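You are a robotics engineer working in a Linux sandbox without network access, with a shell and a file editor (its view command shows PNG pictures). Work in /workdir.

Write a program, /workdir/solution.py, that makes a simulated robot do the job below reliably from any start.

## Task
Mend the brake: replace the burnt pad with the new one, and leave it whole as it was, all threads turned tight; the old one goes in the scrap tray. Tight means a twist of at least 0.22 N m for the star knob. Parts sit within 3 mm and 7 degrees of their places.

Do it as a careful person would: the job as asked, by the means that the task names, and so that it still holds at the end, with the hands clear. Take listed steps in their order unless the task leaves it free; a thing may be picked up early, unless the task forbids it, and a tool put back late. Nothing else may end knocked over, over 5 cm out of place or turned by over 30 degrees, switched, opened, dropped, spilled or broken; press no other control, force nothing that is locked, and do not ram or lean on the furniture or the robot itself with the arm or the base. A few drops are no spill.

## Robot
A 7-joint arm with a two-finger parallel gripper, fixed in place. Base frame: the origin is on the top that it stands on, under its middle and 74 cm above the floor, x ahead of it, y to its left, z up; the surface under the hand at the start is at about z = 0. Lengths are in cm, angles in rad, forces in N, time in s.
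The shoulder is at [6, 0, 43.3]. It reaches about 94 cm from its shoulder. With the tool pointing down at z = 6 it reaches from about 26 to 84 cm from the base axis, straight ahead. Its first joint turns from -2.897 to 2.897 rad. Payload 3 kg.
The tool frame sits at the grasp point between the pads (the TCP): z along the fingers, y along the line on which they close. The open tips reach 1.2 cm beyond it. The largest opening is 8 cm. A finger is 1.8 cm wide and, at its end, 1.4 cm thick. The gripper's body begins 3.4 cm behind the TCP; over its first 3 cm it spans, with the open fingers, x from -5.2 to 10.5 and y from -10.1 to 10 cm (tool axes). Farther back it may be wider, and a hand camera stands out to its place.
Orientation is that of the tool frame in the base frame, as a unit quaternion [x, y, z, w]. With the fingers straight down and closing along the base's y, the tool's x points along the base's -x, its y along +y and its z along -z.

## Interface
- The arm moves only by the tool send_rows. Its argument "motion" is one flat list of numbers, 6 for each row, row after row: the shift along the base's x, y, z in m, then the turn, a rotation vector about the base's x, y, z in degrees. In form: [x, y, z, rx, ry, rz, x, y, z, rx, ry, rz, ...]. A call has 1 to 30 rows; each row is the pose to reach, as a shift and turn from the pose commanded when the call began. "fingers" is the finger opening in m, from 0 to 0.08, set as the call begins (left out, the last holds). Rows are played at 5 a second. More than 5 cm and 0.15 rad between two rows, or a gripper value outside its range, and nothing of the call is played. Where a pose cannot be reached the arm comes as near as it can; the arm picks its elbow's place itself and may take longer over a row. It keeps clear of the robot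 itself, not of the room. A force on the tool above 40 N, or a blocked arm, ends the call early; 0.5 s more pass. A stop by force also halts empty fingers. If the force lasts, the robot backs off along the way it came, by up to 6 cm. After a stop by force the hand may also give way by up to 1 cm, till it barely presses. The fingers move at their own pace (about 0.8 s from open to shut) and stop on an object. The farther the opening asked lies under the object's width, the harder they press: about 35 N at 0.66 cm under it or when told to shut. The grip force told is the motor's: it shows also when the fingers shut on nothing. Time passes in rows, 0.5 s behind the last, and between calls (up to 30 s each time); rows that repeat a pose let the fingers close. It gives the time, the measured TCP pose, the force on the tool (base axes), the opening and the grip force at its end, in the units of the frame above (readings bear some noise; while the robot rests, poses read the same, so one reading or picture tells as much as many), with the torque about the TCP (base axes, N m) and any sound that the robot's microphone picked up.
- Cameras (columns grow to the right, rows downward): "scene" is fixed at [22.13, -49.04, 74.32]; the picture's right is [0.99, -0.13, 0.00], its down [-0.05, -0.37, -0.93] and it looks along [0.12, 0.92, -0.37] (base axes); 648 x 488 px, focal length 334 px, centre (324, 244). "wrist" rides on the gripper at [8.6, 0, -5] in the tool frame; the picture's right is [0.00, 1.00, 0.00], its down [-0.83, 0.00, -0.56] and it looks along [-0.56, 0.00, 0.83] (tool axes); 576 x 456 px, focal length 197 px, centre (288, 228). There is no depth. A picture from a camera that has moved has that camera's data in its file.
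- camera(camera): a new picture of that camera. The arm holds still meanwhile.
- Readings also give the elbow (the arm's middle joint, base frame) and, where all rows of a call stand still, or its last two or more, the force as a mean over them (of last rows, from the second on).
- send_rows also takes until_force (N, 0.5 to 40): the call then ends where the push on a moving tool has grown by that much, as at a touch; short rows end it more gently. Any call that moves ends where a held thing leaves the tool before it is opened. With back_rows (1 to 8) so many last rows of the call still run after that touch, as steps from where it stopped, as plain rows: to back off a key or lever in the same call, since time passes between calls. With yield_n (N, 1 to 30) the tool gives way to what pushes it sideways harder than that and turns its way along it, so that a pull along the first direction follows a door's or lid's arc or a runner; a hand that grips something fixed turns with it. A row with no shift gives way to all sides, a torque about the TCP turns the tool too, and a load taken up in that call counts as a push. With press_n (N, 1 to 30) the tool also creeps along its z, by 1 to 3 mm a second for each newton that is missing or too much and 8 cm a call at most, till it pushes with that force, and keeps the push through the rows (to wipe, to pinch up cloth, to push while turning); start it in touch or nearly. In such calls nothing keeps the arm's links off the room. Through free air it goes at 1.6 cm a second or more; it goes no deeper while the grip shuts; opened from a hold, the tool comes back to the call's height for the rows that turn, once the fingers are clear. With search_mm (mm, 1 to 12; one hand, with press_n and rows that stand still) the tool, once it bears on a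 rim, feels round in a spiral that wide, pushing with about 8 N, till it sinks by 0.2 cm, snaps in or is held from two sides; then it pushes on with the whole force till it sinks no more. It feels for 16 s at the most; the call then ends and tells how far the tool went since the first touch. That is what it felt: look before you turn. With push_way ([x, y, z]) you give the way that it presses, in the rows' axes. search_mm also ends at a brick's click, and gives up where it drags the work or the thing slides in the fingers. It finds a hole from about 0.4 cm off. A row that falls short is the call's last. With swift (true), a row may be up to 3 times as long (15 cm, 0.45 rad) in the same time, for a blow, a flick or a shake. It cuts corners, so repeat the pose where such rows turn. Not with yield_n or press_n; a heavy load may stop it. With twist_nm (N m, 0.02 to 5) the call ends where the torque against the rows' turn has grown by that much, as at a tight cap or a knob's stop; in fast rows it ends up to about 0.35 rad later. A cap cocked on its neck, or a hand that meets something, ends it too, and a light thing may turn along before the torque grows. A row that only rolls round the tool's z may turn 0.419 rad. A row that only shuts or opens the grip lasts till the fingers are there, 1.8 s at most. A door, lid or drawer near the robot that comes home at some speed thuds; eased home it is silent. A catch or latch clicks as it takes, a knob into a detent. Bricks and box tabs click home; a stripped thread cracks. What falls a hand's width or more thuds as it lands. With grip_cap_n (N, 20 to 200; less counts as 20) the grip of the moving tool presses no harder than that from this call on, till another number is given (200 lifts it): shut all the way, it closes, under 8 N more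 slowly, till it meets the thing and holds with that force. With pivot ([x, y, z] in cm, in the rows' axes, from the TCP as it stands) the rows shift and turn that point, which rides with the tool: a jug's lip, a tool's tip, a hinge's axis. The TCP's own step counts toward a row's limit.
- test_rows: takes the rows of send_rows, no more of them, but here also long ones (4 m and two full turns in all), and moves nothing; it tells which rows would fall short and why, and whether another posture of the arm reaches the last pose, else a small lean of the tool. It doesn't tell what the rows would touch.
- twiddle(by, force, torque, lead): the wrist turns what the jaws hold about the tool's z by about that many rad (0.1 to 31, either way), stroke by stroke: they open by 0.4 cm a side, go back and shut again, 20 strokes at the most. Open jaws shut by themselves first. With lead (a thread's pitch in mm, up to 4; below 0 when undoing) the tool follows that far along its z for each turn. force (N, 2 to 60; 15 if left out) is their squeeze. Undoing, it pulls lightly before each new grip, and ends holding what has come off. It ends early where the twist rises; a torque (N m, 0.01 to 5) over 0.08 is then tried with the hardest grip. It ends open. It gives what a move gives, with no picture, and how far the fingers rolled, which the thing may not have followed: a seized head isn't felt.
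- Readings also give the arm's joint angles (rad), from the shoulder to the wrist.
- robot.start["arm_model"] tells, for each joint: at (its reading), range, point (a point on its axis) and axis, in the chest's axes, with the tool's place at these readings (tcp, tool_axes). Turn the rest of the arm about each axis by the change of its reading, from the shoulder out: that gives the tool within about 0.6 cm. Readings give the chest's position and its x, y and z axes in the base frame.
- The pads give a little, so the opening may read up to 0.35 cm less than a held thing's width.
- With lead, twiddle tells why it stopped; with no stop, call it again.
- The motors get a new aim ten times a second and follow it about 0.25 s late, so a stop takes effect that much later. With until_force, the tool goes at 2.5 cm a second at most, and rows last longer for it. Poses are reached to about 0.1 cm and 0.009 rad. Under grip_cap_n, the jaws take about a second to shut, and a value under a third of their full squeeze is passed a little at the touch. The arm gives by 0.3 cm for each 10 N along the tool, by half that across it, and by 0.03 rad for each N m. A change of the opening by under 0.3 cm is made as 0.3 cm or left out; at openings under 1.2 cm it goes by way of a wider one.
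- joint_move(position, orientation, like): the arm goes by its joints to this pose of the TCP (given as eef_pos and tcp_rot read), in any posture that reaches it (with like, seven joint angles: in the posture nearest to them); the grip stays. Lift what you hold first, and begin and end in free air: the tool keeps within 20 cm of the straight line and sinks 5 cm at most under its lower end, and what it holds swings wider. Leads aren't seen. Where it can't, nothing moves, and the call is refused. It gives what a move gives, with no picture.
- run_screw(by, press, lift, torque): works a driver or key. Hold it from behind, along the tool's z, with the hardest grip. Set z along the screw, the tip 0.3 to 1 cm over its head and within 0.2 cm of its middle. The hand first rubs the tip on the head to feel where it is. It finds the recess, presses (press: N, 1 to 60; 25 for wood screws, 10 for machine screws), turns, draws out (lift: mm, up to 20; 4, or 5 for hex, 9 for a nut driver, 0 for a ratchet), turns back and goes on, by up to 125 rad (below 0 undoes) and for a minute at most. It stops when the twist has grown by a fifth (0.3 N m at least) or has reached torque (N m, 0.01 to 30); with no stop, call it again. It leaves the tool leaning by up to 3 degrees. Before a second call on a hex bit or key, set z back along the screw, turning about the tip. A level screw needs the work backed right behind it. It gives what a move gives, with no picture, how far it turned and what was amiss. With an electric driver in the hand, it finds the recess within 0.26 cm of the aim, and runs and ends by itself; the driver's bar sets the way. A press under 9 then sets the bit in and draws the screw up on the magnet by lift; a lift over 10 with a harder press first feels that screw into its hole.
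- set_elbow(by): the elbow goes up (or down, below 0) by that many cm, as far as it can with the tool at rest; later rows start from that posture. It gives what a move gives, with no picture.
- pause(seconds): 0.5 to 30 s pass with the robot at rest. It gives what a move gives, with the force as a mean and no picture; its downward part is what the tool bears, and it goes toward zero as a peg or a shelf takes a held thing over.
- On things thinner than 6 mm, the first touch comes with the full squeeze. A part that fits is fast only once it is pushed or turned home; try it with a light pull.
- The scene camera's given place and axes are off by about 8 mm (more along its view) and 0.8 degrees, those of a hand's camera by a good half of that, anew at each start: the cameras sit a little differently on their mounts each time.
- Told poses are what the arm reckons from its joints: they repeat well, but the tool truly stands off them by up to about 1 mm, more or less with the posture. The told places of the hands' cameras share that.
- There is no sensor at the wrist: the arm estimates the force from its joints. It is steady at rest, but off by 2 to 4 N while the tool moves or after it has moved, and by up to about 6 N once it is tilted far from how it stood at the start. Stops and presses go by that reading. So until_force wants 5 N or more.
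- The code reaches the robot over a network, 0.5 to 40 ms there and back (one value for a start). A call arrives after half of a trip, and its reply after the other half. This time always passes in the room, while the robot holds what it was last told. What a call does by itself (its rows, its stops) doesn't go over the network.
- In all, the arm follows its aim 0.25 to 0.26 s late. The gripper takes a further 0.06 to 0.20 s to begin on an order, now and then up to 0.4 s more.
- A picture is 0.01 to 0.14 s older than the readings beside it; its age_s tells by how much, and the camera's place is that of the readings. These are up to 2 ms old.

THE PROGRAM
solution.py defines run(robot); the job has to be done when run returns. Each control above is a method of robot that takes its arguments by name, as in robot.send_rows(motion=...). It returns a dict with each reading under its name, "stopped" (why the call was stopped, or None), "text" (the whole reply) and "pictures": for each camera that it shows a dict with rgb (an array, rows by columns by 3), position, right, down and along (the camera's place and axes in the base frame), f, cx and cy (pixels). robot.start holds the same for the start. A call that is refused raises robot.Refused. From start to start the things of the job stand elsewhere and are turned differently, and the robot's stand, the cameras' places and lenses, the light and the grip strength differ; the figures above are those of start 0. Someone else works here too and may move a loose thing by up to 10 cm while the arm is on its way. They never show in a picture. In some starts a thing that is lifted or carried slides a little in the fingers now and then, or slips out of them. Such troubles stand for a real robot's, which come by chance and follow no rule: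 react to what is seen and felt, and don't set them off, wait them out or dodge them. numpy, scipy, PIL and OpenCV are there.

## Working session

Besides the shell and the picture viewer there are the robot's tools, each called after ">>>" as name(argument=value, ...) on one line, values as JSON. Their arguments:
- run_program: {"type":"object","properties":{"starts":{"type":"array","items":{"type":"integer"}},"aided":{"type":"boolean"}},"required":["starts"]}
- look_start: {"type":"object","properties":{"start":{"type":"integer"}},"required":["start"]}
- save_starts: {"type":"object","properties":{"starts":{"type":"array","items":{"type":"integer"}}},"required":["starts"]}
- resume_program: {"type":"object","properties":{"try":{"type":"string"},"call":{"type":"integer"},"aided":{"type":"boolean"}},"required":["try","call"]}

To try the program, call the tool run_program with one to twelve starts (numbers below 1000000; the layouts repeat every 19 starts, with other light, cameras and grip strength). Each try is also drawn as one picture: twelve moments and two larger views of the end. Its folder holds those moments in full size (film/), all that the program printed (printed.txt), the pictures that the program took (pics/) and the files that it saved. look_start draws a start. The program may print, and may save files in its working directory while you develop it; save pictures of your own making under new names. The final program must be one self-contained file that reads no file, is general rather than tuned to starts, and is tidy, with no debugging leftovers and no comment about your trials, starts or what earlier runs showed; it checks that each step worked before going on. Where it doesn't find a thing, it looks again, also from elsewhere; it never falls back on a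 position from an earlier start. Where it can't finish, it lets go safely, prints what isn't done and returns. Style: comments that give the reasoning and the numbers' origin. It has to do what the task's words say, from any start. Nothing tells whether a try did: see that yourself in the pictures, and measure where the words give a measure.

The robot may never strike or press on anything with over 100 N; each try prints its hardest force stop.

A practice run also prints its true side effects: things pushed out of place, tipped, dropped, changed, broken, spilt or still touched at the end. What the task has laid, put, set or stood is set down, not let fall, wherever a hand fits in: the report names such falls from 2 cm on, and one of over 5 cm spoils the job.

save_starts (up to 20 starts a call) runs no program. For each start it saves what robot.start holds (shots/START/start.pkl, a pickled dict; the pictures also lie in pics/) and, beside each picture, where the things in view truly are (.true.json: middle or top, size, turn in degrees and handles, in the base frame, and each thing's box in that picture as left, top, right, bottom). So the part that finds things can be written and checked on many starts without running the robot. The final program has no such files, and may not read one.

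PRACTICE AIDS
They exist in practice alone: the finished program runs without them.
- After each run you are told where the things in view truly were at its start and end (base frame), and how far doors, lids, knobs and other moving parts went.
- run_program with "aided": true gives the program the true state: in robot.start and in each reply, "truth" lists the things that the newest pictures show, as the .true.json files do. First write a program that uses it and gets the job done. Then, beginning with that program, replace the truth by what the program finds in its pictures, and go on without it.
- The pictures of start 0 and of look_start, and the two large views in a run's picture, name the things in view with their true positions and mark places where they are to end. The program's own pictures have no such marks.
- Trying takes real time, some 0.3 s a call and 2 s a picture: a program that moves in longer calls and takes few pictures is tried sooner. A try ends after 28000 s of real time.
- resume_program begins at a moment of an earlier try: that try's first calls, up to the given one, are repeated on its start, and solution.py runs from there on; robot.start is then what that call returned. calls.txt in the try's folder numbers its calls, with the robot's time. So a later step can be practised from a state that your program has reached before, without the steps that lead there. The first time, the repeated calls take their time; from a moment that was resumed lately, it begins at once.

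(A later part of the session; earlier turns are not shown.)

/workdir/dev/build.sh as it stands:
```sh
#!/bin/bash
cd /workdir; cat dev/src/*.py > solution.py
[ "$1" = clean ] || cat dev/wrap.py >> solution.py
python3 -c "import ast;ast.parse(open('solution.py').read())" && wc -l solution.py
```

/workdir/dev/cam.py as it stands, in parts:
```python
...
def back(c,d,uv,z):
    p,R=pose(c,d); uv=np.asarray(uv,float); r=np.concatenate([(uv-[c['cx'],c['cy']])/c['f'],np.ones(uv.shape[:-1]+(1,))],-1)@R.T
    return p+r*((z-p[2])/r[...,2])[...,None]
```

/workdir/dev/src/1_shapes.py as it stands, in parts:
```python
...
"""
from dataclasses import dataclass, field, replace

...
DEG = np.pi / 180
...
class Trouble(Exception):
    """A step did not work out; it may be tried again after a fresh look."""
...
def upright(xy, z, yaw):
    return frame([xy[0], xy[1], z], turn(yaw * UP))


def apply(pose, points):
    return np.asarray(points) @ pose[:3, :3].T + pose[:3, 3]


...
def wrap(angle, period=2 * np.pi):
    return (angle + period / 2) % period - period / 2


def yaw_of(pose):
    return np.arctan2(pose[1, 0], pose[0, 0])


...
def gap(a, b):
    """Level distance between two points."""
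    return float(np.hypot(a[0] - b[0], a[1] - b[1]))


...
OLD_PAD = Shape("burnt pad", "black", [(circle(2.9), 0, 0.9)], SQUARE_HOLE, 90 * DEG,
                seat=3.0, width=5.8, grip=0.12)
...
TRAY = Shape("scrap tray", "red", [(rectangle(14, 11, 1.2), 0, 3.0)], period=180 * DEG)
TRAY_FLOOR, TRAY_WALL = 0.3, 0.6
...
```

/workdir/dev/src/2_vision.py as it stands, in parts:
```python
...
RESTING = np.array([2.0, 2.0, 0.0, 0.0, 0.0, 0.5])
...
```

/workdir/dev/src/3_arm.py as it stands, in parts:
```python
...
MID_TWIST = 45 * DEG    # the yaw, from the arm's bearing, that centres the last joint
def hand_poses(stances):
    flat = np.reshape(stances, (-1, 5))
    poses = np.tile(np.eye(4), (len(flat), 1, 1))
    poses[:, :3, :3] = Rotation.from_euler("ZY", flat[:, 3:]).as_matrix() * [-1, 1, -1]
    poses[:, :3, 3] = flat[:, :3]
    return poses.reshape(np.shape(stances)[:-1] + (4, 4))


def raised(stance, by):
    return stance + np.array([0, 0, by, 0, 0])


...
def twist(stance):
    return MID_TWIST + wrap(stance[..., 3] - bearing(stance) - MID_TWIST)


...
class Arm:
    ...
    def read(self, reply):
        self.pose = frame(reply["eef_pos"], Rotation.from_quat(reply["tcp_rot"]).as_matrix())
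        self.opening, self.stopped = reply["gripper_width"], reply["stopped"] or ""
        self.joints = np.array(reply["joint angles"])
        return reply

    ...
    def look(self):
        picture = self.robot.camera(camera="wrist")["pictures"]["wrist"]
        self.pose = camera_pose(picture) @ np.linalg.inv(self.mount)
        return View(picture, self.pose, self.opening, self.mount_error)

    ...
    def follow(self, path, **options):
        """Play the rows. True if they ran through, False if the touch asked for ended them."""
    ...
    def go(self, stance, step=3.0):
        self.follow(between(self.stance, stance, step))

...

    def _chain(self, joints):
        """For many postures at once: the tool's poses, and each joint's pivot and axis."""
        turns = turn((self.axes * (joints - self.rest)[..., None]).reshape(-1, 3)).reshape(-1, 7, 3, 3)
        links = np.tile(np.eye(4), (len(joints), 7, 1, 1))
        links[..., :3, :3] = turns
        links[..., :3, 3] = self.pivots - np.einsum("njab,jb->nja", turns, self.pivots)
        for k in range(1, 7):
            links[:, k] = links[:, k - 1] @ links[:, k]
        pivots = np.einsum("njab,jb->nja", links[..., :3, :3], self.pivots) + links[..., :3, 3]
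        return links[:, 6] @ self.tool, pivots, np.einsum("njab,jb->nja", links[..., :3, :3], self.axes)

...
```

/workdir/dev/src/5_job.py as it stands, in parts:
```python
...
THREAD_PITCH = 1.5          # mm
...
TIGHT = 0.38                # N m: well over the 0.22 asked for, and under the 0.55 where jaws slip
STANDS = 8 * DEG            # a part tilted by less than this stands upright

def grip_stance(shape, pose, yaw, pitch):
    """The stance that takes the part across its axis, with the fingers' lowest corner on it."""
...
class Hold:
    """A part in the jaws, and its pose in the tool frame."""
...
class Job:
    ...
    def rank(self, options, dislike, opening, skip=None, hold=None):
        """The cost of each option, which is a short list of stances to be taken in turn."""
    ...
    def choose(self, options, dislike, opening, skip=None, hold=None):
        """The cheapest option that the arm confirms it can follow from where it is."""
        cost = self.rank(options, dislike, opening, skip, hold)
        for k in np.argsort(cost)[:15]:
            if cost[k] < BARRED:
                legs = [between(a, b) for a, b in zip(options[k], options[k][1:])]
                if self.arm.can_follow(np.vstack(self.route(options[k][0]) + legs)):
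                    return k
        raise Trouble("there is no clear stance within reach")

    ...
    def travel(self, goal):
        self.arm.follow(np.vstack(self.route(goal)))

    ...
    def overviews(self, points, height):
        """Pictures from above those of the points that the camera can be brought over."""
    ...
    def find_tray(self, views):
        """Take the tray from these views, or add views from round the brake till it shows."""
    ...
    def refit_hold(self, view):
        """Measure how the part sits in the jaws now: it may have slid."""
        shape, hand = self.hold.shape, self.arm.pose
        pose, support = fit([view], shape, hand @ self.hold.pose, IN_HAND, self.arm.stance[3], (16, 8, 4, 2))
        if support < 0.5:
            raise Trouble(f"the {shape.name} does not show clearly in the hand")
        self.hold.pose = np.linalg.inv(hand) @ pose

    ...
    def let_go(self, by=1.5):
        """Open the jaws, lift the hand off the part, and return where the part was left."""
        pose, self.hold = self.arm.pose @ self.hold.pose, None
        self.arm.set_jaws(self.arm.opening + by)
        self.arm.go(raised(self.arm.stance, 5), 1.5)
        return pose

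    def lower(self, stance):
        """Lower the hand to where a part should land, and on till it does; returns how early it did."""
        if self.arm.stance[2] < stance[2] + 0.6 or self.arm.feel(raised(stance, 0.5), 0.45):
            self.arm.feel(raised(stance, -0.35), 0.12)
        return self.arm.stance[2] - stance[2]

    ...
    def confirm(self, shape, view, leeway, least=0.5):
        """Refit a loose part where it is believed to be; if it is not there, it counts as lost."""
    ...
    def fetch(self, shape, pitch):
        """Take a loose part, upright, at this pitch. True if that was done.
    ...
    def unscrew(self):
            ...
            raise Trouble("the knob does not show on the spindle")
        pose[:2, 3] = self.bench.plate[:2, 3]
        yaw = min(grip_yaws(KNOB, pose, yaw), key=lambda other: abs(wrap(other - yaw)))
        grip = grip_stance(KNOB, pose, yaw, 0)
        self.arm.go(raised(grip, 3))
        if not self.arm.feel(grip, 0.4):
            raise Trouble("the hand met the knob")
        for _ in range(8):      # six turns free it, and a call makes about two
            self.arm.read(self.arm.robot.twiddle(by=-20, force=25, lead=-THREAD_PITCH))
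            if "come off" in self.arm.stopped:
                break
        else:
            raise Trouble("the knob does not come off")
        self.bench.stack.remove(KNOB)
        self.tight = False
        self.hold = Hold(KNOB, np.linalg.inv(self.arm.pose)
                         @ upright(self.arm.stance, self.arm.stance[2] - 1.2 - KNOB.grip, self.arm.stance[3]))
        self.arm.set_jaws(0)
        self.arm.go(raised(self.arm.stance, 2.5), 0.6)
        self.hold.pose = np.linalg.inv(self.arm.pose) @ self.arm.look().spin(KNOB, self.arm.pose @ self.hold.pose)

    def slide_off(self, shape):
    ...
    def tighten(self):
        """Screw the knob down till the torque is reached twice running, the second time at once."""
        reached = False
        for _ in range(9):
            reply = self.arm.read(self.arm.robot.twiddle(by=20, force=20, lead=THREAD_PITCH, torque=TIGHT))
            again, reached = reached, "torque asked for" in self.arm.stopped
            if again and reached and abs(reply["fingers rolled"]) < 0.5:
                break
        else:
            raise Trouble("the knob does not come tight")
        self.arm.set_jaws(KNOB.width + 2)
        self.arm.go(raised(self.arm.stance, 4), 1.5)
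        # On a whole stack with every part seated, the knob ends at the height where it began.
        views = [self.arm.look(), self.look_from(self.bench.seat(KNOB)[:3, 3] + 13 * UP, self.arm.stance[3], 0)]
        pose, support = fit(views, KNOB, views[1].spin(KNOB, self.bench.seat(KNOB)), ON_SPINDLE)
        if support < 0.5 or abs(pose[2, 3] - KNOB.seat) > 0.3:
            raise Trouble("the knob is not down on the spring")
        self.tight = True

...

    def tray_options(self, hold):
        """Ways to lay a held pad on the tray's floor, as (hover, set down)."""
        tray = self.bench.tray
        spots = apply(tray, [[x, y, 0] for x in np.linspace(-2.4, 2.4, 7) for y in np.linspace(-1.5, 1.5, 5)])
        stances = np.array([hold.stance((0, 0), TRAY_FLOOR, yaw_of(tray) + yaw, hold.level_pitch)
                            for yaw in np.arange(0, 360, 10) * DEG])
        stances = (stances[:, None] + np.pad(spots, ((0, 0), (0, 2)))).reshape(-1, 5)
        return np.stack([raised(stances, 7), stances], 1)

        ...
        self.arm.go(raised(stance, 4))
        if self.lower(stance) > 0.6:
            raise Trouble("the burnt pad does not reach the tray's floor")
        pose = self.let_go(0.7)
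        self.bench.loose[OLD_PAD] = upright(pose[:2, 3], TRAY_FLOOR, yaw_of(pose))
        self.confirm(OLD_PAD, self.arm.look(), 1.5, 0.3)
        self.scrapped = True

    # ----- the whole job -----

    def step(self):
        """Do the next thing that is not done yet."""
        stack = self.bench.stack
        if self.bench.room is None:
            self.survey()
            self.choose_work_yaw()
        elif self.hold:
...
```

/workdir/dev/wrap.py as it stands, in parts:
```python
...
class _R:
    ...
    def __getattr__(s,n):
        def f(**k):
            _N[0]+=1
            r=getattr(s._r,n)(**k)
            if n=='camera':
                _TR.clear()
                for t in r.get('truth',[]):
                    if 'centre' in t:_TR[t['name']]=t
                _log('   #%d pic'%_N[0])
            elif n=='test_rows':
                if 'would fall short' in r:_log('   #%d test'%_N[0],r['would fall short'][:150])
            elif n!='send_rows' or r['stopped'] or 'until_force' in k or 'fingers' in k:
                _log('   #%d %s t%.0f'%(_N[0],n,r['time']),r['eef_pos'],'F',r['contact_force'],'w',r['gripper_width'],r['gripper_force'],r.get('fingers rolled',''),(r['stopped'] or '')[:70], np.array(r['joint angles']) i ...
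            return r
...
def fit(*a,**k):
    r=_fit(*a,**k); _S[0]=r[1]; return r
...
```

```bash
cd /workdir; python3 - <<'E'
import re
def sub(f,a,b):
    s=open(f).read(); assert s.count(a)==1,(f,a,s.count(a)); open(f,'w').write(s.replace(a,b))
A='dev/src/3_arm.py'; J='dev/src/5_job.py'
sub(A,'''    def _chain(self, joints):''','''    def twiddle(self, **settings):
        return self.read(self.robot.twiddle(**settings))["fingers rolled"]

    def lift_elbow(self):
        """The third joint is near zero with the elbow on top; the arm does not return there by itself."""
        if abs(self.joints[2]) > 0.25:
            self.read(self.robot.set_elbow(by=20))

    def unwind(self):
        """Twiddling leaves the last joint near a stop and the elbow swung out: bring both back."""
        wound = wrap(twist(self.stance) + self.joints[6]) - self.joints[6] - MID_TWIST
        spins = np.linspace(0, -wound, int(abs(wound) / 0.12) + 2)
        self.follow(self.stance + np.outer(spins, [0, 0, 0, 1, 0]))
        self.lift_elbow()

    def _chain(self, joints):''')
sub(J,'''            self.arm.read(self.arm.robot.twiddle(by=-20, force=25, lead=-THREAD_PITCH))''','''            self.arm.twiddle(by=-20, force=25, lead=-THREAD_PITCH)''')
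sub(J,'''        self.arm.go(raised(self.arm.stance, 2.5), 0.6)
''','''        self.arm.go(raised(self.arm.stance, 2.5), 0.6)
        self.arm.unwind()
''')
sub(J,'''            reply = self.arm.read(self.arm.robot.twiddle(by=20, force=20, lead=THREAD_PITCH, torque=TIGHT))
''','''            rolled = self.arm.twiddle(by=20, force=20, lead=THREAD_PITCH, torque=TIGHT)
''')
sub(J,'abs(reply["fingers rolled"])','abs(rolled)')
sub(J,'''        self.arm.go(raised(self.arm.stance, 4), 1.5)
        # On a whole''','''        self.arm.go(raised(self.arm.stance, 4), 1.5)
        self.arm.unwind()
        # On a whole''')
sub(J,'''        cost = self.rank(options, dislike, opening, skip, hold)
        for k in np.argsort(cost)[:15]:''','''        cost = self.rank(options, dislike, opening, skip, hold)
        self.arm.lift_elbow()
        for k in np.argsort(cost)[:15]:''')
s=open(J).read()
a=s.index('    def tray_options(self, hold):'); b=s.index('    # ----- the whole job')
s=s[:a]+'''    def tray_options(self, hold, short):
        """Ways to bring a held pad this far short of the tray's floor, as (hover, let go)."""
        tray = self.bench.tray
        spots = apply(tray, [[x, y, 0] for x in np.linspace(-3, 3, 11) for y in np.linspace(-1.5, 1.5, 5)])
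        stances = np.array([hold.stance((0, 0), TRAY_FLOOR + short, yaw_of(tray) + yaw, hold.level_pitch)
                            for yaw in np.arange(0, 360, 10) * DEG])
        stances = (stances[:, None] + np.pad(spots, ((0, 0), (0, 2)))).reshape(-1, 5)
        return np.stack([raised(stances, 7), stances], 1)

    def tray_plan(self, holds):
        """The best of these holds for the tray, and how far short of its floor the pad is let go.

        That is zero wherever the hand fits in; it does not where the tray is under the robot's stand.
        """
        for short in (0.0, 0.8, 1.5):
            costs = [self.rank(self.tray_options(hold, short), 0.0, TRAY_OPENING, hold=hold).min() for hold in holds]
            if min(costs) < 7:
                break
        return holds[int(np.argmin(costs))], short

    def scrap(self):
        """Lay the burnt pad in the tray, taking it from the bench at the pitch that suits the tray.

        At the spindle's slant the hand would land on the tray's rim before the pad is down.
        """
        grips = [grip_stance(OLD_PAD, np.eye(4), 0, pitch * DEG) for pitch in (-20, 20, 30, 40)]
        best, _ = self.tray_plan([Hold(OLD_PAD, np.linalg.inv(hand_poses(grip))) for grip in grips])
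        if not self.fetch(OLD_PAD, best.level_pitch):
            return
        for _ in range(3):
            _, short = self.tray_plan([self.hold])
            options = self.tray_options(self.hold, short)
            _, stance = options[self.choose(options, 0.0, TRAY_OPENING, hold=self.hold)]
            self.travel(raised(stance, 13))
            view = self.arm.look()
            self.refit_hold(view)
            believed = self.bench.tray
            self.bench.tray, support = fit([view], TRAY, believed, RESTING)
            if support < 0.4:
                self.bench.tray = believed
                self.find_tray(list(self.overviews([believed[:3, 3]], 40)))
            elif gap(self.bench.tray[:3, 3], believed[:3, 3]) < 0.5:
                break
        else:
            raise Trouble("the scrap tray does not show clearly")
        spot = apply(self.bench.tray @ np.linalg.inv(believed), (hand_poses(stance) @ self.hold.pose)[:3, 3])
        stance = self.hold.stance(spot, TRAY_FLOOR + short, stance[3], stance[4])
        self.arm.go(raised(stance, 4))
        if self.lower(stance) > 0.4:
            raise Trouble("the burnt pad does not reach the tray's floor")
        pose = self.let_go(TRAY_OPENING - self.arm.opening)
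        self.bench.loose[OLD_PAD] = upright(pose[:2, 3], TRAY_FLOOR, yaw_of(pose))
        self.confirm(OLD_PAD, self.arm.look(), 1.5, 0.3)
        self.scrapped = True

'''+s[b:]
s=s.replace('''STANDS = 8 * DEG ''','''TRAY_OPENING = 6.3          # just enough to free the pad between the tray's walls
STANDS = 8 * DEG ''')
open(J,'w').write(s)
sub('dev/src/1_shapes.py','dataclass, field, replace','dataclass, replace')
sub('dev/wrap.py',"np.array(r['joint angles']) if 'fingers' in k and not k['fingers'] else ''","np.array(r['joint angles']) if ('fingers' in k and not k['fingers']) or n in('twiddle','set_elbow') else ''")
E
dev/build.sh
```

```text
1488 solution.py
```

>>> run_program(starts=[7], aided=true)

```text
start 7: the program ran to its end; ended at 1210 s after 614 calls; force stops 1, the hardest at 40 N; side effects: none; picture: runs/021_start7/film.png
truly, at the start (base frame, cm): new pad middle [49.6, 45.4, 0.5], turned 165.0 degrees; brake hub middle [46.3, 24.4, 5.6], turned -135.0 degrees; brass thrust ring middle [46.3, 24.4, 7.7], turned -135.0 degrees; yellow spring middle [46.3, 24.4, 9.8], turned -135.0 degrees; star knob middle [46.3, 24.4, 12.6], turned -135.0 degrees; burnt pad middle [46.3, 24.4, 3.4], turned -135.0 degrees; scrap tray top [30.4, 2.1, 0.3], turned 45.0 degrees; scrap tray middle [30.4, 2.1, 1.5], turned -135.0 degrees
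truly, at the end (base frame, cm): new pad middle [46.4, 24.4, 3.5], turned 136.0 degrees; brake hub middle [46.4, 24.4, 5.6], turned -135.0 degrees; brass thrust ring middle [46.3, 24.4, 7.8], turned -135.0 degrees; yellow spring middle [45.1, 41.4, 1.6], turned 139.0 degrees; star knob middle [38.6, 36.3, 1.3], turned -165.0 degrees; burnt pad middle [30.5, 2.1, 0.9], turned 99.0 degrees; scrap tray top [30.4, 2.1, 0.3], turned 45.0 degrees; leaflet middle [81.8, 21.8, 13.3], turned -148.0 degrees
Trying again: stopped in row 20: the held thing left the tool; the commanded pose is now the measured one
Trying again: stopped in row 7: the held thing left the tool; the commanded pose is now the measured one
Trying again: the spring has tilted in the jaws
Trying again: the spring has tilted in the jaws
Trying again: stopped in row 16: the held thing left the tool; the commanded pose is now the measured one
Trying again: the spring has tilted in the jaws
Trying again: the spring has tilted in the jaws
Trying again: the spring has tilted in the jaws
Trying again: stopped in row 20: the held thing left the tool; the commanded pose is now the measured one
Trying again: stopped in row 11: the held thing left the tool; the commanded pose is now the measured one
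Trying again: the spring is not where it was
Trying again: stopped in row 11: the force on the tool passed its limit at 40 N (the readings are from after the stop); the commanded pose is now the measured one
Trying again: the hand met something on its way to the spring
Trying again: stopped in row 8: the held thing left the tool; the commanded pose is now the measured one
Trying again: stopped in row 19: the held thing left the tool; the commanded pose is now the measured one
Not done: the spring is not on the brake; the star knob is not on the brake; the knob is not tight
```

```bash
cd /workdir; grep -v ' pic$' runs/021_start7/log.txt | cut -c1-175 | sed -n '9,230p'
```

```text
   survey [ 0.29  0.11 -0.25 -0.26  0.14  0.08] plate [46.23 24.32  0.  ] y45.2 t0.0 tray [30.48  1.84  0.  ] y44.9 t0.0 ['[49.42 45.44  0.  ] y-29.2 t0.0']
unscrew
   #25 send_rows t40 [45.85, 26.63, 32.41] F [2.0, 0.6, 0.4] w 6.8 0.0   
   #26 set_elbow t41 [45.85, 26.63, 32.41] F [2.1, 0.7, 0.2] w 6.8 0.1   [ 0.56  0.27  0.26  2.04 -0.57  1.5  -0.52]
   choose [48.25 32.66 19.43] tw38 yaw76 p0 cost 0.00 (best 0.00)
   refit_plate [46.26 24.33  0.  ] y45.1 t0.0 s0.84
   choose [46.19 24.31 17.43] tw45 yaw76 p0 cost 0.14 (best 0.14)
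   #34 send_rows t52 [46.28, 24.39, 13.33] F [1.2, -0.9, 2.7] w 6.8 0.1   
   #35 twiddle t120 [46.32, 24.39, 13.7] F [-0.1, -2.1, 0.4] w 7.14 0.0 -15.359  [-0.43  0.65  0.83  2.38 -1.02  0.54 -3.4 ]
   #36 twiddle t185 [46.28, 24.32, 13.98] F [0.5, -0.2, 0.4] w 7.14 0.0 -12.566  [-0.45  0.65  0.85  2.38 -1.06  0.55 -3.37]
   #37 twiddle t247 [46.31, 24.25, 14.73] F [0.7, -0.8, -0.1] w 4.71 25.4 -12.566 it has come off its thread and is still held [-0.48  0.64  0.89  2.39 -1.05  0.56 -3.41]
   #38 send_rows t249 [46.32, 24.25, 14.71] F [0.8, -1.0, -0.1] w 4.71 31.6   [-0.48  0.64  0.89  2.39 -1.05  0.56 -3.41]
   #42 set_elbow t259 [46.22, 24.27, 17.14] F [0.5, -1.0, 0.3] w 4.71 32.3   [ 0.08  0.33  0.41  2.48 -0.37  0.38 -0.5 ]
park
   #44 set_elbow t261 [46.22, 24.27, 17.14] F [0.6, -1.1, 0.4] w 4.71 32.1   [ 0.08  0.33  0.41  2.48 -0.37  0.38 -0.51]
   choose [38.65 36.17  1.99] tw27 yaw75 p0 cost 0.67 (best 0.67)
   refit_hold star knob [38.66 36.24  7.31] y74.9 t1.1 in-tool [-0.12  0.05  1.96] lp -0.8 s0.95 TRUE [38.7, 36.2, 7.4] y-165.0 t0
   #48 send_rows t268 [38.69, 36.22, 2.47] F [0.3, -0.7, 0.2] w 4.71 31.4   
   #49 send_rows t270 [38.6, 36.25, 1.87] F [0.4, -1.0, 1.8] w 4.71 31.5  stopped in row 8: the force on the tool changed by as much as was aske 
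   lower -0.11
   #50 send_rows t271 [38.6, 36.25, 1.87] F [0.6, -1.1, 1.3] w 6.23 0.1   
   confirm star knob [38.52 36.15  1.25] y75.7 t0.0 s0.92 TRUE [38.6, 36.3, 1.3] y-165.0 t0
slide_off spring
   choose [46.26 24.62 10.27] tw60 yaw91 p48 cost 0.00 (best 0.00)
   #54 send_rows t275 [38.61, 36.25, 6.92] F [-0.4, -1.8, -0.1] w 8.02 0.2   
   refit_plate [46.23 24.33  0.  ] y45.2 t0.0 s0.97
   #57 send_rows t281 [46.26, 24.61, 15.97] F [0.8, 0.1, 1.3] w 4.6 0.1   
   #59 send_rows t285 [46.23, 24.65, 10.28] F [1.7, 0.1, 1.6] w 4.6 0.0   
   #60 send_rows t287 [46.23, 24.65, 10.29] F [2.0, 0.3, 1.8] w 2.32 31.4   [ 0.55  0.73  0.2   1.98 -0.77  1.23 -0.28]
park
   choose [48.42 -7.27  2.09] tw101 yaw91 p48 cost 1.15 (best 1.15)
   #64 send_rows t299 [48.46, -7.23, 8.08] F [1.2, 0.1, 1.2] w 0.0 24.9  stopped in row 20: the held thing left the tool; the commanded pose is 
TROUBLE stopped in row 20: the held thing left the tool; the commanded pose is now the measured one (last support 0.97)
recover
   #65 pause t301 [48.45, -7.23, 8.09] F [1.3, 0.1, 1.3] w 0.0 24.7   
   #66 send_rows t303 [48.46, -7.23, 8.09] F [1.3, 0.2, 1.4] w 7.98 0.0   
search spring
   #68 send_rows t307 [48.48, -7.24, 15.98] F [1.7, -0.3, -0.1] w 7.98 0.0   
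   choose [50.26 -3.61 31.08] tw70 yaw65 p34 cost 0.00 (best 0.00)
inspect spring
   choose [49.01 -3.31 11.08] tw84 yaw80 p34 cost 0.36 (best 0.36)
   choose [42.07 -2.15 11.08] tw83 yaw80 p34 cost 0.22 (best 0.22)
   inspect [48.39 -7.53  1.6 ] y0.0 t0.0 TRUE [48.5, -7.5, 1.6] y-153.0 t0
slide_off thrust ring
   choose [46.23 24.62  8.89] tw60 yaw91 p48 cost 0.00 (best 0.00)
   #79 send_rows t318 [42.11, -2.1, 11.07] F [1.3, -0.8, 0.2] w 7.98 0.0   
   refit_plate [46.21 24.34  0.  ] y45.2 t0.0 s0.97
   #83 send_rows t328 [46.26, 24.53, 16.0] F [0.8, 0.0, 0.9] w 5.4 0.1   
   #85 send_rows t333 [46.19, 24.61, 8.9] F [0.7, -0.4, 0.9] w 5.4 0.2   
   #86 send_rows t335 [46.24, 24.61, 8.91] F [2.7, -0.5, 1.2] w 3.08 32.4   [ 0.55  0.77  0.2   1.96 -0.79  1.22 -0.26]
park
   choose [32.34 26.58  1.61] tw46 yaw91 p48 cost 1.64 (best 1.64)
   refit_hold thrust ring [32.26 26.35  6.15] y45.3 t1.7 in-tool [-1.24  0.07  1.42] lp 49.7 s0.81 TRUE [32.3, 26.3, 6.4] y-135.0 t0
   #91 send_rows t346 [32.33, 26.61, 2.45] F [0.7, -0.1, 0.9] w 3.08 31.8   
   #92 send_rows t348 [32.39, 26.61, 1.63] F [0.6, -0.6, 1.5] w 3.08 32.1  stopped in row 9: the force on the tool changed by as much as was aske 
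   lower -0.29
   #93 send_rows t350 [32.39, 26.61, 1.63] F [0.7, -0.5, 1.1] w 4.6 0.0   
   confirm thrust ring [32.31 26.35  0.45] y45.2 t0.0 s0.98 TRUE [32.4, 26.4, 0.5] y-135.0 t0
slide_off hub
   #96 set_elbow t353 [32.37, 26.63, 6.59] F [1.7, -0.6, 0.3] w 4.6 0.0   [ 0.83  0.7   0.13  2.2  -0.62  1.08 -0.1 ]
   choose [46.2  24.63  6.47] tw60 yaw91 p48 cost 0.00 (best 0.00)
   #98 send_rows t355 [32.37, 26.63, 6.59] F [1.7, -0.5, 0.4] w 7.98 0.1   
   refit_plate [46.23 24.34  0.  ] y45.2 t0.0 s0.95
   #101 send_rows t359 [46.16, 24.57, 16.0] F [1.2, 0.2, 0.8] w 6.0 0.1   
   #103 send_rows t365 [46.19, 24.65, 6.47] F [2.1, 0.3, 0.3] w 6.0 0.2   
   #104 send_rows t367 [46.24, 24.65, 6.47] F [2.7, -0.6, 0.2] w 3.76 32.5   [ 0.69  0.81  0.05  1.94 -0.7   1.14 -0.3 ]
park
   choose [51.62  2.28  2.58] tw118 yaw121 p48 cost 2.52 (best 2.52)
   refit_hold hub [51.67  2.    7.58] y75.5 t0.7 in-tool [-1.8   0.06  2.03] lp 47.1 s0.78 TRUE [51.8, 2.1, 7.7] y-104.0 t0
   #110 send_rows t384 [51.63, 2.28, 3.26] F [0.8, -1.0, -1.4] w 3.76 32.1   
   #111 send_rows t386 [51.65, 2.29, 2.61] F [0.4, -0.3, -1.7] w 3.76 32.3  stopped in row 9: the force on the tool changed by as much as was aske 
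   lower -0.12
   #112 send_rows t387 [51.65, 2.28, 2.6] F [0.4, -0.6, 0.8] w 5.24 0.0   
   confirm hub [51.76  1.98  1.7 ] y75.0 t0.0 s0.90 TRUE [51.9, 2.0, 1.7] y-105.0 t0
slide_off burnt pad
   choose [46.22 24.63  4.59] tw60 yaw91 p48 cost 0.00 (best 0.00)
   #116 send_rows t391 [51.63, 2.33, 7.54] F [0.6, 0.9, 0.8] w 7.94 0.0   
   refit_plate [46.24 24.33  0.  ] y45.0 t0.0 s0.95
   #120 send_rows t400 [46.19, 24.6, 16.04] F [0.7, 0.2, 0.7] w 7.94 0.0   
   #122 send_rows t404 [46.28, 24.61, 9.4] F [1.1, -0.5, 1.4] w 7.94 0.0   
   #123 send_rows t407 [46.23, 24.68, 4.56] F [1.3, -0.7, 0.7] w 7.94 0.1   
   #124 send_rows t410 [46.23, 24.68, 4.55] F [1.2, -0.4, 0.8] w 5.7 31.8   [ 0.71  0.87  0.04  1.91 -0.7   1.12 -0.28]
park
   choose [59.   35.66  1.57] tw87 yaw121 p48 cost 3.04 (best 3.04)
   refit_hold burnt pad [59.12 35.33  6.33] y74.5 t1.0 in-tool [-1.07  0.07  1.37] lp 47.2 s0.69 TRUE [59.2, 35.4, 6.5] y-105.0 t2
   #129 send_rows t422 [59.05, 35.67, 2.25] F [0.2, -1.5, 0.7] w 5.7 31.6   
   #130 send_rows t425 [59.02, 35.66, 1.54] F [0.8, -0.1, 4.4] w 5.7 31.9   
   lower -0.23
   #131 send_rows t426 [59.0, 35.67, 1.53] F [0.8, 0.0, 1.2] w 7.18 0.0   
   confirm burnt pad [59.07 35.36  0.45] y76.6 t0.0 s0.80 TRUE [59.2, 35.5, 0.5] y-105.0 t0
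scrap
pick burnt pad
   choose [59.07 35.18  1.56] tw58 yaw91 p20 cost 0.00 (best 0.00)
   #135 send_rows t434 [58.98, 35.66, 6.45] F [0.2, -0.1, 0.3] w 7.79 0.1   
   confirm burnt pad [59.05 35.36  0.45] y77.8 t0.0 s0.69 TRUE [59.2, 35.5, 0.5] y-105.0 t0
   #139 send_rows t440 [59.05, 35.16, 1.56] F [0.6, -0.2, 1.6] w 7.79 0.1   
   confirm burnt pad [59.05 35.3   0.45] y32.0 t0.0 s0.55 TRUE [59.2, 35.5, 0.5] y-105.0 t0
   #141 send_rows t442 [59.07, 35.15, 1.58] F [0.4, 0.0, 1.8] w 5.66 31.7   [ 0.49  1.08  0.18  1.49 -0.6   0.87 -0.54]
   choose [30.39  2.03  1.89] tw-70 yaw-65 p20 cost 2.94 (best 2.94)
   refit_hold burnt pad [30.68  1.72 13.6 ] y-77.9 t1.3 in-tool [-0.99  0.04  1.54] lp 18.7 s0.69 TRUE [30.5, 1.9, 13.8] y99.0 t1
   #149 send_rows t465 [30.33, 2.32, 2.7] F [0.3, -0.2, 2.4] w 5.66 32.1   
   #150 send_rows t467 [30.32, 2.32, 1.99] F [1.4, -1.6, 4.0] w 5.66 31.1  stopped in row 8: the force on the tool changed by as much as was aske 
   lower -0.15
   #151 send_rows t468 [30.32, 2.32, 1.99] F [0.2, -1.0, 1.3] w 6.23 0.1   
   confirm burnt pad [30.76  1.69  0.75] y-85.3 t0.0 s0.45 TRUE [30.5, 2.1, 0.9] y99.0 t0
pick new pad
   #154 set_elbow t472 [30.4, 2.3, 7.02] F [1.0, -1.3, 1.2] w 6.23 0.3   [-0.21  0.46  0.32  2.79  1.4   0.19 -0.18]
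   choose [49.63 45.24  1.59] tw-90 yaw-44 p48 cost 0.46 (best 0.46)
   #156 send_rows t474 [30.38, 2.3, 7.01] F [1.0, -1.4, 1.1] w 7.87 0.1   
   confirm new pad [49.67 45.28  0.45] y-14.5 t0.0 s0.97 TRUE [49.6, 45.4, 0.5] y165.0 t0
   #162 send_rows t489 [49.89, 45.12, 1.6] F [0.7, -1.6, 2.5] w 7.87 0.1   
   confirm new pad [49.64 45.32  0.45] y-15.2 t0.0 s0.97 TRUE [49.6, 45.4, 0.5] y165.0 t0
   #164 send_rows t492 [49.91, 45.08, 1.61] F [0.6, -1.1, 2.7] w 5.62 32.1   [0.04 1.32 0.69 1.54 0.12 0.77 1.04]
thread
   #166 set_elbow t495 [49.91, 45.07, 6.61] F [-0.3, -2.0, 1.5] w 5.62 31.8   [0.39 1.02 0.27 1.6  0.74 0.93 0.75]
   choose [46.15 24.64  4.61] tw74 yaw106 p48 cost 0.35 (best 0.35)
   #168 send_rows t497 [49.89, 44.96, 15.84] F [0.4, -1.7, 1.4] w 2.96 0.0  stopped in row 7: the held thing left the tool; the commanded pose is  
TROUBLE stopped in row 7: the held thing left the tool; the commanded pose is now the measured one (last support 0.97)
recover
   #169 pause t499 [49.9, 44.97, 15.84] F [0.4, -1.7, 0.9] w 0.0 25.3   
   #170 send_rows t501 [49.9, 44.97, 15.84] F [0.2, -2.0, 1.1] w 8.02 0.0   
search new pad
   #172 send_rows t503 [49.89, 44.96, 15.95] F [0.8, -1.6, 1.1] w 8.02 0.1   
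   #173 set_elbow t504 [49.89, 44.96, 15.95] F [0.7, -1.5, 1.2] w 8.02 0.0   [0.36 0.8  0.29 1.72 0.73 1.01 0.82]
   choose [47.4  48.88 31.08] tw71 yaw121 p34 cost 0.00 (best 0.00)
inspect new pad
   #178 set_elbow t515 [47.43, 48.96, 31.08] F [1.1, -0.5, 1.1] w 8.02 0.0   [ 0.84  0.58  0.22  1.57 -0.65  1.38 -0.82]
   choose [49.72 49.19 11.08] tw42 yaw91 p34 cost 0.55 (best 0.55)
   choose [56.63 49.11 11.11] tw46 yaw90 p34 cost 3.60 (best 3.60)
   inspect [49.76 44.86  0.45] y-26.6 t0.0 TRUE [49.8, 44.9, 0.5] y153.0 t0
pick new pad
   #185 test row 4, 5, 6, 7, 8, 9, 10, 11, 12, 13, 14, 15, 16, 17, 18, 19, 20, 21, 22, 23, 24, 25, 26, 27, 28 (row 4: the arm is stretched; short by 0.3 cm and 0.1
   #186 test row 3, 4, 5, 6, 7, 8, 9, 10, 11, 12, 13, 14, 15, 16, 17, 18, 19, 20, 21, 22, 23, 24 (row 3: the arm is stretched; short by 0.1 cm and 0.087 rad; anoth
   #187 test row 3, 4, 5, 6, 7, 8, 9, 10, 11, 12, 13, 14, 15, 16, 17, 18, 19, 20, 21, 22, 23, 24, 25, 26 (row 3: the arm is stretched; short by 0.0 cm and 0.052 ra
   #188 test row 3, 4, 5, 6, 7, 8, 9, 10, 11, 12, 13, 14, 15, 16, 17, 18, 19, 20, 21, 22, 23, 24, 25, 26, 27, 28, 29 (row 3: the arm is stretched; short by 0.1 cm 
   #189 test row 3, 4, 5, 6, 7, 8, 9, 10, 11, 12, 13, 14, 15, 16, 17, 18, 19, 20, 21, 22 (row 3: the arm is stretched; short by 0.1 cm and 0.07 rad; another postur
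   choose [49.75 45.15  1.59] tw45 yaw91 p48 cost 1.70 (best 0.46)
   #191 send_rows t524 [56.52, 49.09, 11.05] F [0.8, -2.4, 0.5] w 8.02 0.0   
   confirm new pad [49.74 44.9   0.45] y-31.3 t0.0 s0.91 TRUE [49.8, 44.9, 0.5] y153.0 t0
   #195 send_rows t529 [49.76, 45.19, 1.62] F [0.3, -0.8, 1.0] w 8.02 0.0   
   confirm new pad [49.76 44.9   0.45] y-26.5 t0.0 s0.85 TRUE [49.8, 44.9, 0.5] y153.0 t0
   #197 send_rows t531 [49.72, 45.2, 1.63] F [1.0, 0.4, 0.5] w 5.66 31.9   [ 0.96  1.49 -0.02  0.73 -0.45  1.64 -0.49]
thread
   choose [46.31 24.63  4.65] tw46 yaw77 p48 cost 0.24 (best 0.24)
   refit_plate [46.28 24.36  0.  ] y45.2 t0.0 s0.81
   refit_hold new pad [48.61 35.03 14.6 ] y-42.0 t1.0 in-tool [-1.1   0.05  1.46] lp 48.2 s0.93 TRUE [48.7, 35.1, 14.7] y140.0 t1
   refit_hold new pad [46.26 24.41 14.35] y-43.9 t0.5 in-tool [-1.09  0.06  1.45] lp 48.6 s0.93 TRUE [46.3, 24.4, 14.5] y137.0 t0
   #206 send_rows t545 [46.46, 24.7, 13.81] F [1.0, -1.6, 1.1] w 5.66 31.6   
   #207 send_rows t549 [46.4, 24.69, 5.26] F [0.8, -0.5, 1.7] w 5.66 31.8   
   #208 send_rows t551 [46.45, 24.73, 4.63] F [1.1, -1.4, 4.9] w 5.66 32.1   
   lower -0.19
   #209 send_rows t553 [46.44, 24.73, 4.63] F [2.3, -0.8, 0.8] w 7.14 0.1   
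pick hub
   choose [51.61  2.23  2.57] tw118 yaw121 p48 cost 0.42 (best 0.42)
   #214 send_rows t558 [46.4, 24.7, 16.0] F [0.9, -0.1, 0.0] w 7.87 0.0   
   confirm hub [51.76  1.99  1.7 ] y75.0 t0.0 s0.88 TRUE [51.9, 2.0, 1.7] y-105.0 t0
   #219 send_rows t570 [51.62, 2.27, 2.62] F [0.6, -0.4, 1.6] w 7.87 0.0   
   confirm hub [51.75  1.97  1.7 ] y75.0 t0.0 s0.67 TRUE [51.9, 2.0, 1.7] y-105.0 t0
   #221 send_rows t572 [51.63, 2.28, 2.63] F [1.2, 0.1, 1.5] w 3.76 32.0   [ 0.48  0.8  -0.22  2.24 -1.69  0.67 -0.13]
thread
   choose [46.27 24.67  6.54] tw60 yaw91 p48 cost 0.00 (best 0.00)
   refit_plate [46.3 24.4  0. ] y45.4 t0.0 s0.80
   refit_hold hub [46.01 35.37 15.85] y45.0 t0.8 in-tool [-1.85  0.06  2.1 ] lp 47.1 s0.82 TRUE [46.1, 35.3, 16.0] y-135.0 t0
   refit_hold hub [46.34 24.44 15.64] y45.1 t1.1 in-tool [-1.84  0.05  2.09] lp 46.7 s0.85 TRUE [46.4, 24.5, 15.8] y-135.0 t0
   #231 send_rows t592 [46.34, 24.67, 14.87] F [0.9, -0.6, -1.0] w 3.76 31.8   
   #232 send_rows t594 [46.39, 24.66, 13.0] F [1.8, -1.1, -2.0] w 3.76 31.9  stopped in row 6: the force on the tool changed by as much as was aske 
   lower 6.27
   refit_plate [46.31 24.36  0.  ] y45.4 t0.0 s0.80
   refit_hold hub [46.   35.29 15.84] y45.0 t0.9 in-tool [-1.85  0.06  2.1 ] lp 46.8 s0.82 TRUE [46.0, 35.3, 16.0] y-135.0 t0
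   refit_hold hub [46.3  24.43 15.71] y45.0 t1.5 in-tool [-1.8   0.06  2.08] lp 46.5 s0.84 TRUE [46.4, 24.4, 15.8] y-135.0 t0
   #240 send_rows t607 [46.36, 24.63, 14.83] F [1.9, -1.0, -1.7] w 3.76 32.1   
   #241 send_rows t612 [46.35, 24.69, 7.16] F [-0.2, -3.4, -0.4] w 3.76 32.4   
   #242 send_rows t614 [46.34, 24.67, 6.53] F [0.7, -1.2, -1.2] w 3.76 31.9  stopped in row 8: the force on the tool changed by as much as was aske 
   lower -0.18
   #243 send_rows t615 [46.34, 24.67, 6.53] F [0.6, -1.1, 2.3] w 5.24 0.2   
pick thrust ring
   choose [32.3  26.64  1.59] tw46 yaw91 p48 cost 0.01 (best 0.01)
   #248 send_rows t620 [46.33, 24.67, 15.95] F [1.0, -0.3, 0.2] w 5.24 0.0   
   confirm thrust ring [32.36 26.34  0.45] y45.2 t0.0 s0.99 TRUE [32.4, 26.4, 0.5] y-135.0 t0
   #252 send_rows t626 [32.34, 26.66, 1.61] F [0.3, -1.0, 0.5] w 5.24 0.1   
   confirm thrust ring [32.34 26.32  0.45] y45.2 t0.0 s0.91 TRUE [32.4, 26.4, 0.5] y-135.0 t0
   #254 send_rows t628 [32.35, 26.65, 1.59] F [0.3, -0.8, 0.5] w 3.08 31.4   [ 0.93  0.84  0.04  2.12 -0.59  1.   -0.09]
thread
   choose [46.31 24.67  8.91] tw60 yaw91 p48 cost 0.00 (best 0.00)
   refit_plate [46.31 24.38  0.  ] y45.3 t0.0 s0.88
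   refit_hold thrust ring [45.96 35.4  14.52] y45.2 t1.5 in-tool [-1.16  0.08  1.41] lp 49.7 s0.95 TRUE [46.0, 35.4, 14.7] y-135.0 t0
   refit_hold thrust ring [46.35 24.37 14.3 ] y45.3 t2.7 in-tool [-1.24  0.06  1.42] lp 50.4 s0.92 TRUE [46.4, 24.3, 14.6] y-135.0 t1
   #263 send_rows t642 [46.45, 24.6, 13.92] F [0.9, -0.4, 0.9] w 3.08 32.0   
   #264 send_rows t644 [46.41, 24.57, 12.0] F [1.7, 1.2, 0.4] w 3.08 31.6  stopped in row 6: the force on the tool changed by as much as was aske 
   lower 2.75
   refit_plate [46.32 24.35  0.  ] y45.5 t0.0 s0.87
   refit_hold thrust ring [46.02 35.43 14.3 ] y45.3 t4.1 in-tool [-1.28  0.07  1.45] lp 52.1 s0.92 TRUE [46.1, 35.4, 14.6] y-135.0 t0
   refit_hold thrust ring [46.35 24.38 14.36] y45.2 t0.9 in-tool [-1.3   0.05  1.46] lp 51.2 s0.97 TRUE [46.4, 24.4, 14.7] y-135.0 t4
   #272 send_rows t657 [46.34, 24.66, 13.85] F [1.5, 0.0, -0.2] w 3.08 32.2   
   #273 send_rows t660 [46.31, 24.7, 9.78] F [-0.4, 1.6, 1.3] w 3.08 31.9   
   #274 send_rows t662 [46.34, 24.68, 8.94] F [-2.3, 1.3, 3.3] w 3.08 32.5   
   lower -0.30
   #275 send_rows t664 [46.33, 24.68, 8.93] F [1.8, -0.2, 1.2] w 4.6 0.1   
pick spring
   choose [48.38 -7.24  2.07] tw101 yaw91 p48 cost 0.00 (best 0.00)
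   #280 send_rows t668 [46.39, 24.58, 15.99] F [0.9, -0.8, 0.4] w 4.29 0.2   
   confirm spring [48.34 -7.59  1.6 ] y0.0 t0.0 s0.95 TRUE [48.5, -7.5, 1.6] y-153.0 t0
   #285 send_rows t682 [48.36, -7.28, 2.08] F [2.3, -0.7, 1.2] w 4.29 0.0   
   confirm spring [48.39 -7.59  1.6 ] y0.0 t0.0 s0.92 TRUE [48.5, -7.5, 1.6] y-153.0 t0
   #287 send_rows t684 [48.36, -7.28, 2.07] F [2.4, -0.7, 1.2] w 2.2 31.8   [ 0.38  0.82 -0.3   2.25 -1.26  0.64 -0.2 ]
thread
   #289 set_elbow t687 [48.33, -7.32, 7.04] F [1.2, -0.9, -0.1] w 2.17 31.7   [ 0.11  0.64 -0.05  2.33 -1.36  0.83 -0.24]
   choose [46.32 24.68 10.28] tw60 yaw91 p48 cost 0.00 (best 0.00)
   refit_plate [46.32 24.4   0.  ] y45.3 t0.0 s0.88
   refit_hold spring [46.06 35.53 15.72] y0.0 t5.4 in-tool [-1.6   0.08  1.47] lp 53.3 s0.80 TRUE [46.1, 35.5, 15.8] y-154.0 t0
   refit_hold spring [46.35 24.55 15.62] y0.0 t8.7 in-tool [-1.79  0.09  1.06] lp 61.8 s0.69 TRUE [46.4, 24.3, 15.6] y-154.0 t5
TROUBLE the spring has tilted in the jaws (last support 0.69)
recover
   #297 pause t703 [46.41, 24.57, 16.07] F [2.2, 0.5, 1.1] w 2.17 31.8   
park
   choose [48.62 -7.79  2.26] tw101 yaw91 p52 cost 2.51 (best 2.51)
   refit_hold spring [48.5  -7.74  7.74] y-0.0 t9.8 in-tool [-1.8   0.09  1.07] lp 61.9 s0.79 TRUE [48.7, -8.0, 7.8] y-155.0 t4
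   #303 send_rows t717 [48.7, -7.86, 2.79] F [1.3, -0.5, 1.3] w 2.17 32.1   
   #304 send_rows t720 [48.64, -7.71, 2.12] F [2.4, -0.5, 1.2] w 2.17 32.0  stopped in row 9: the force on the tool changed by as much as was aske 
   lower -0.16
   #305 send_rows t721 [48.64, -7.71, 2.11] F [2.3, -0.4, 0.7] w 3.69 0.0   
   confirm spring [48.55 -8.09  1.6 ] y-0.0 t0.0 s0.97 TRUE [48.7, -8.1, 1.6] y-155.0 t0
```

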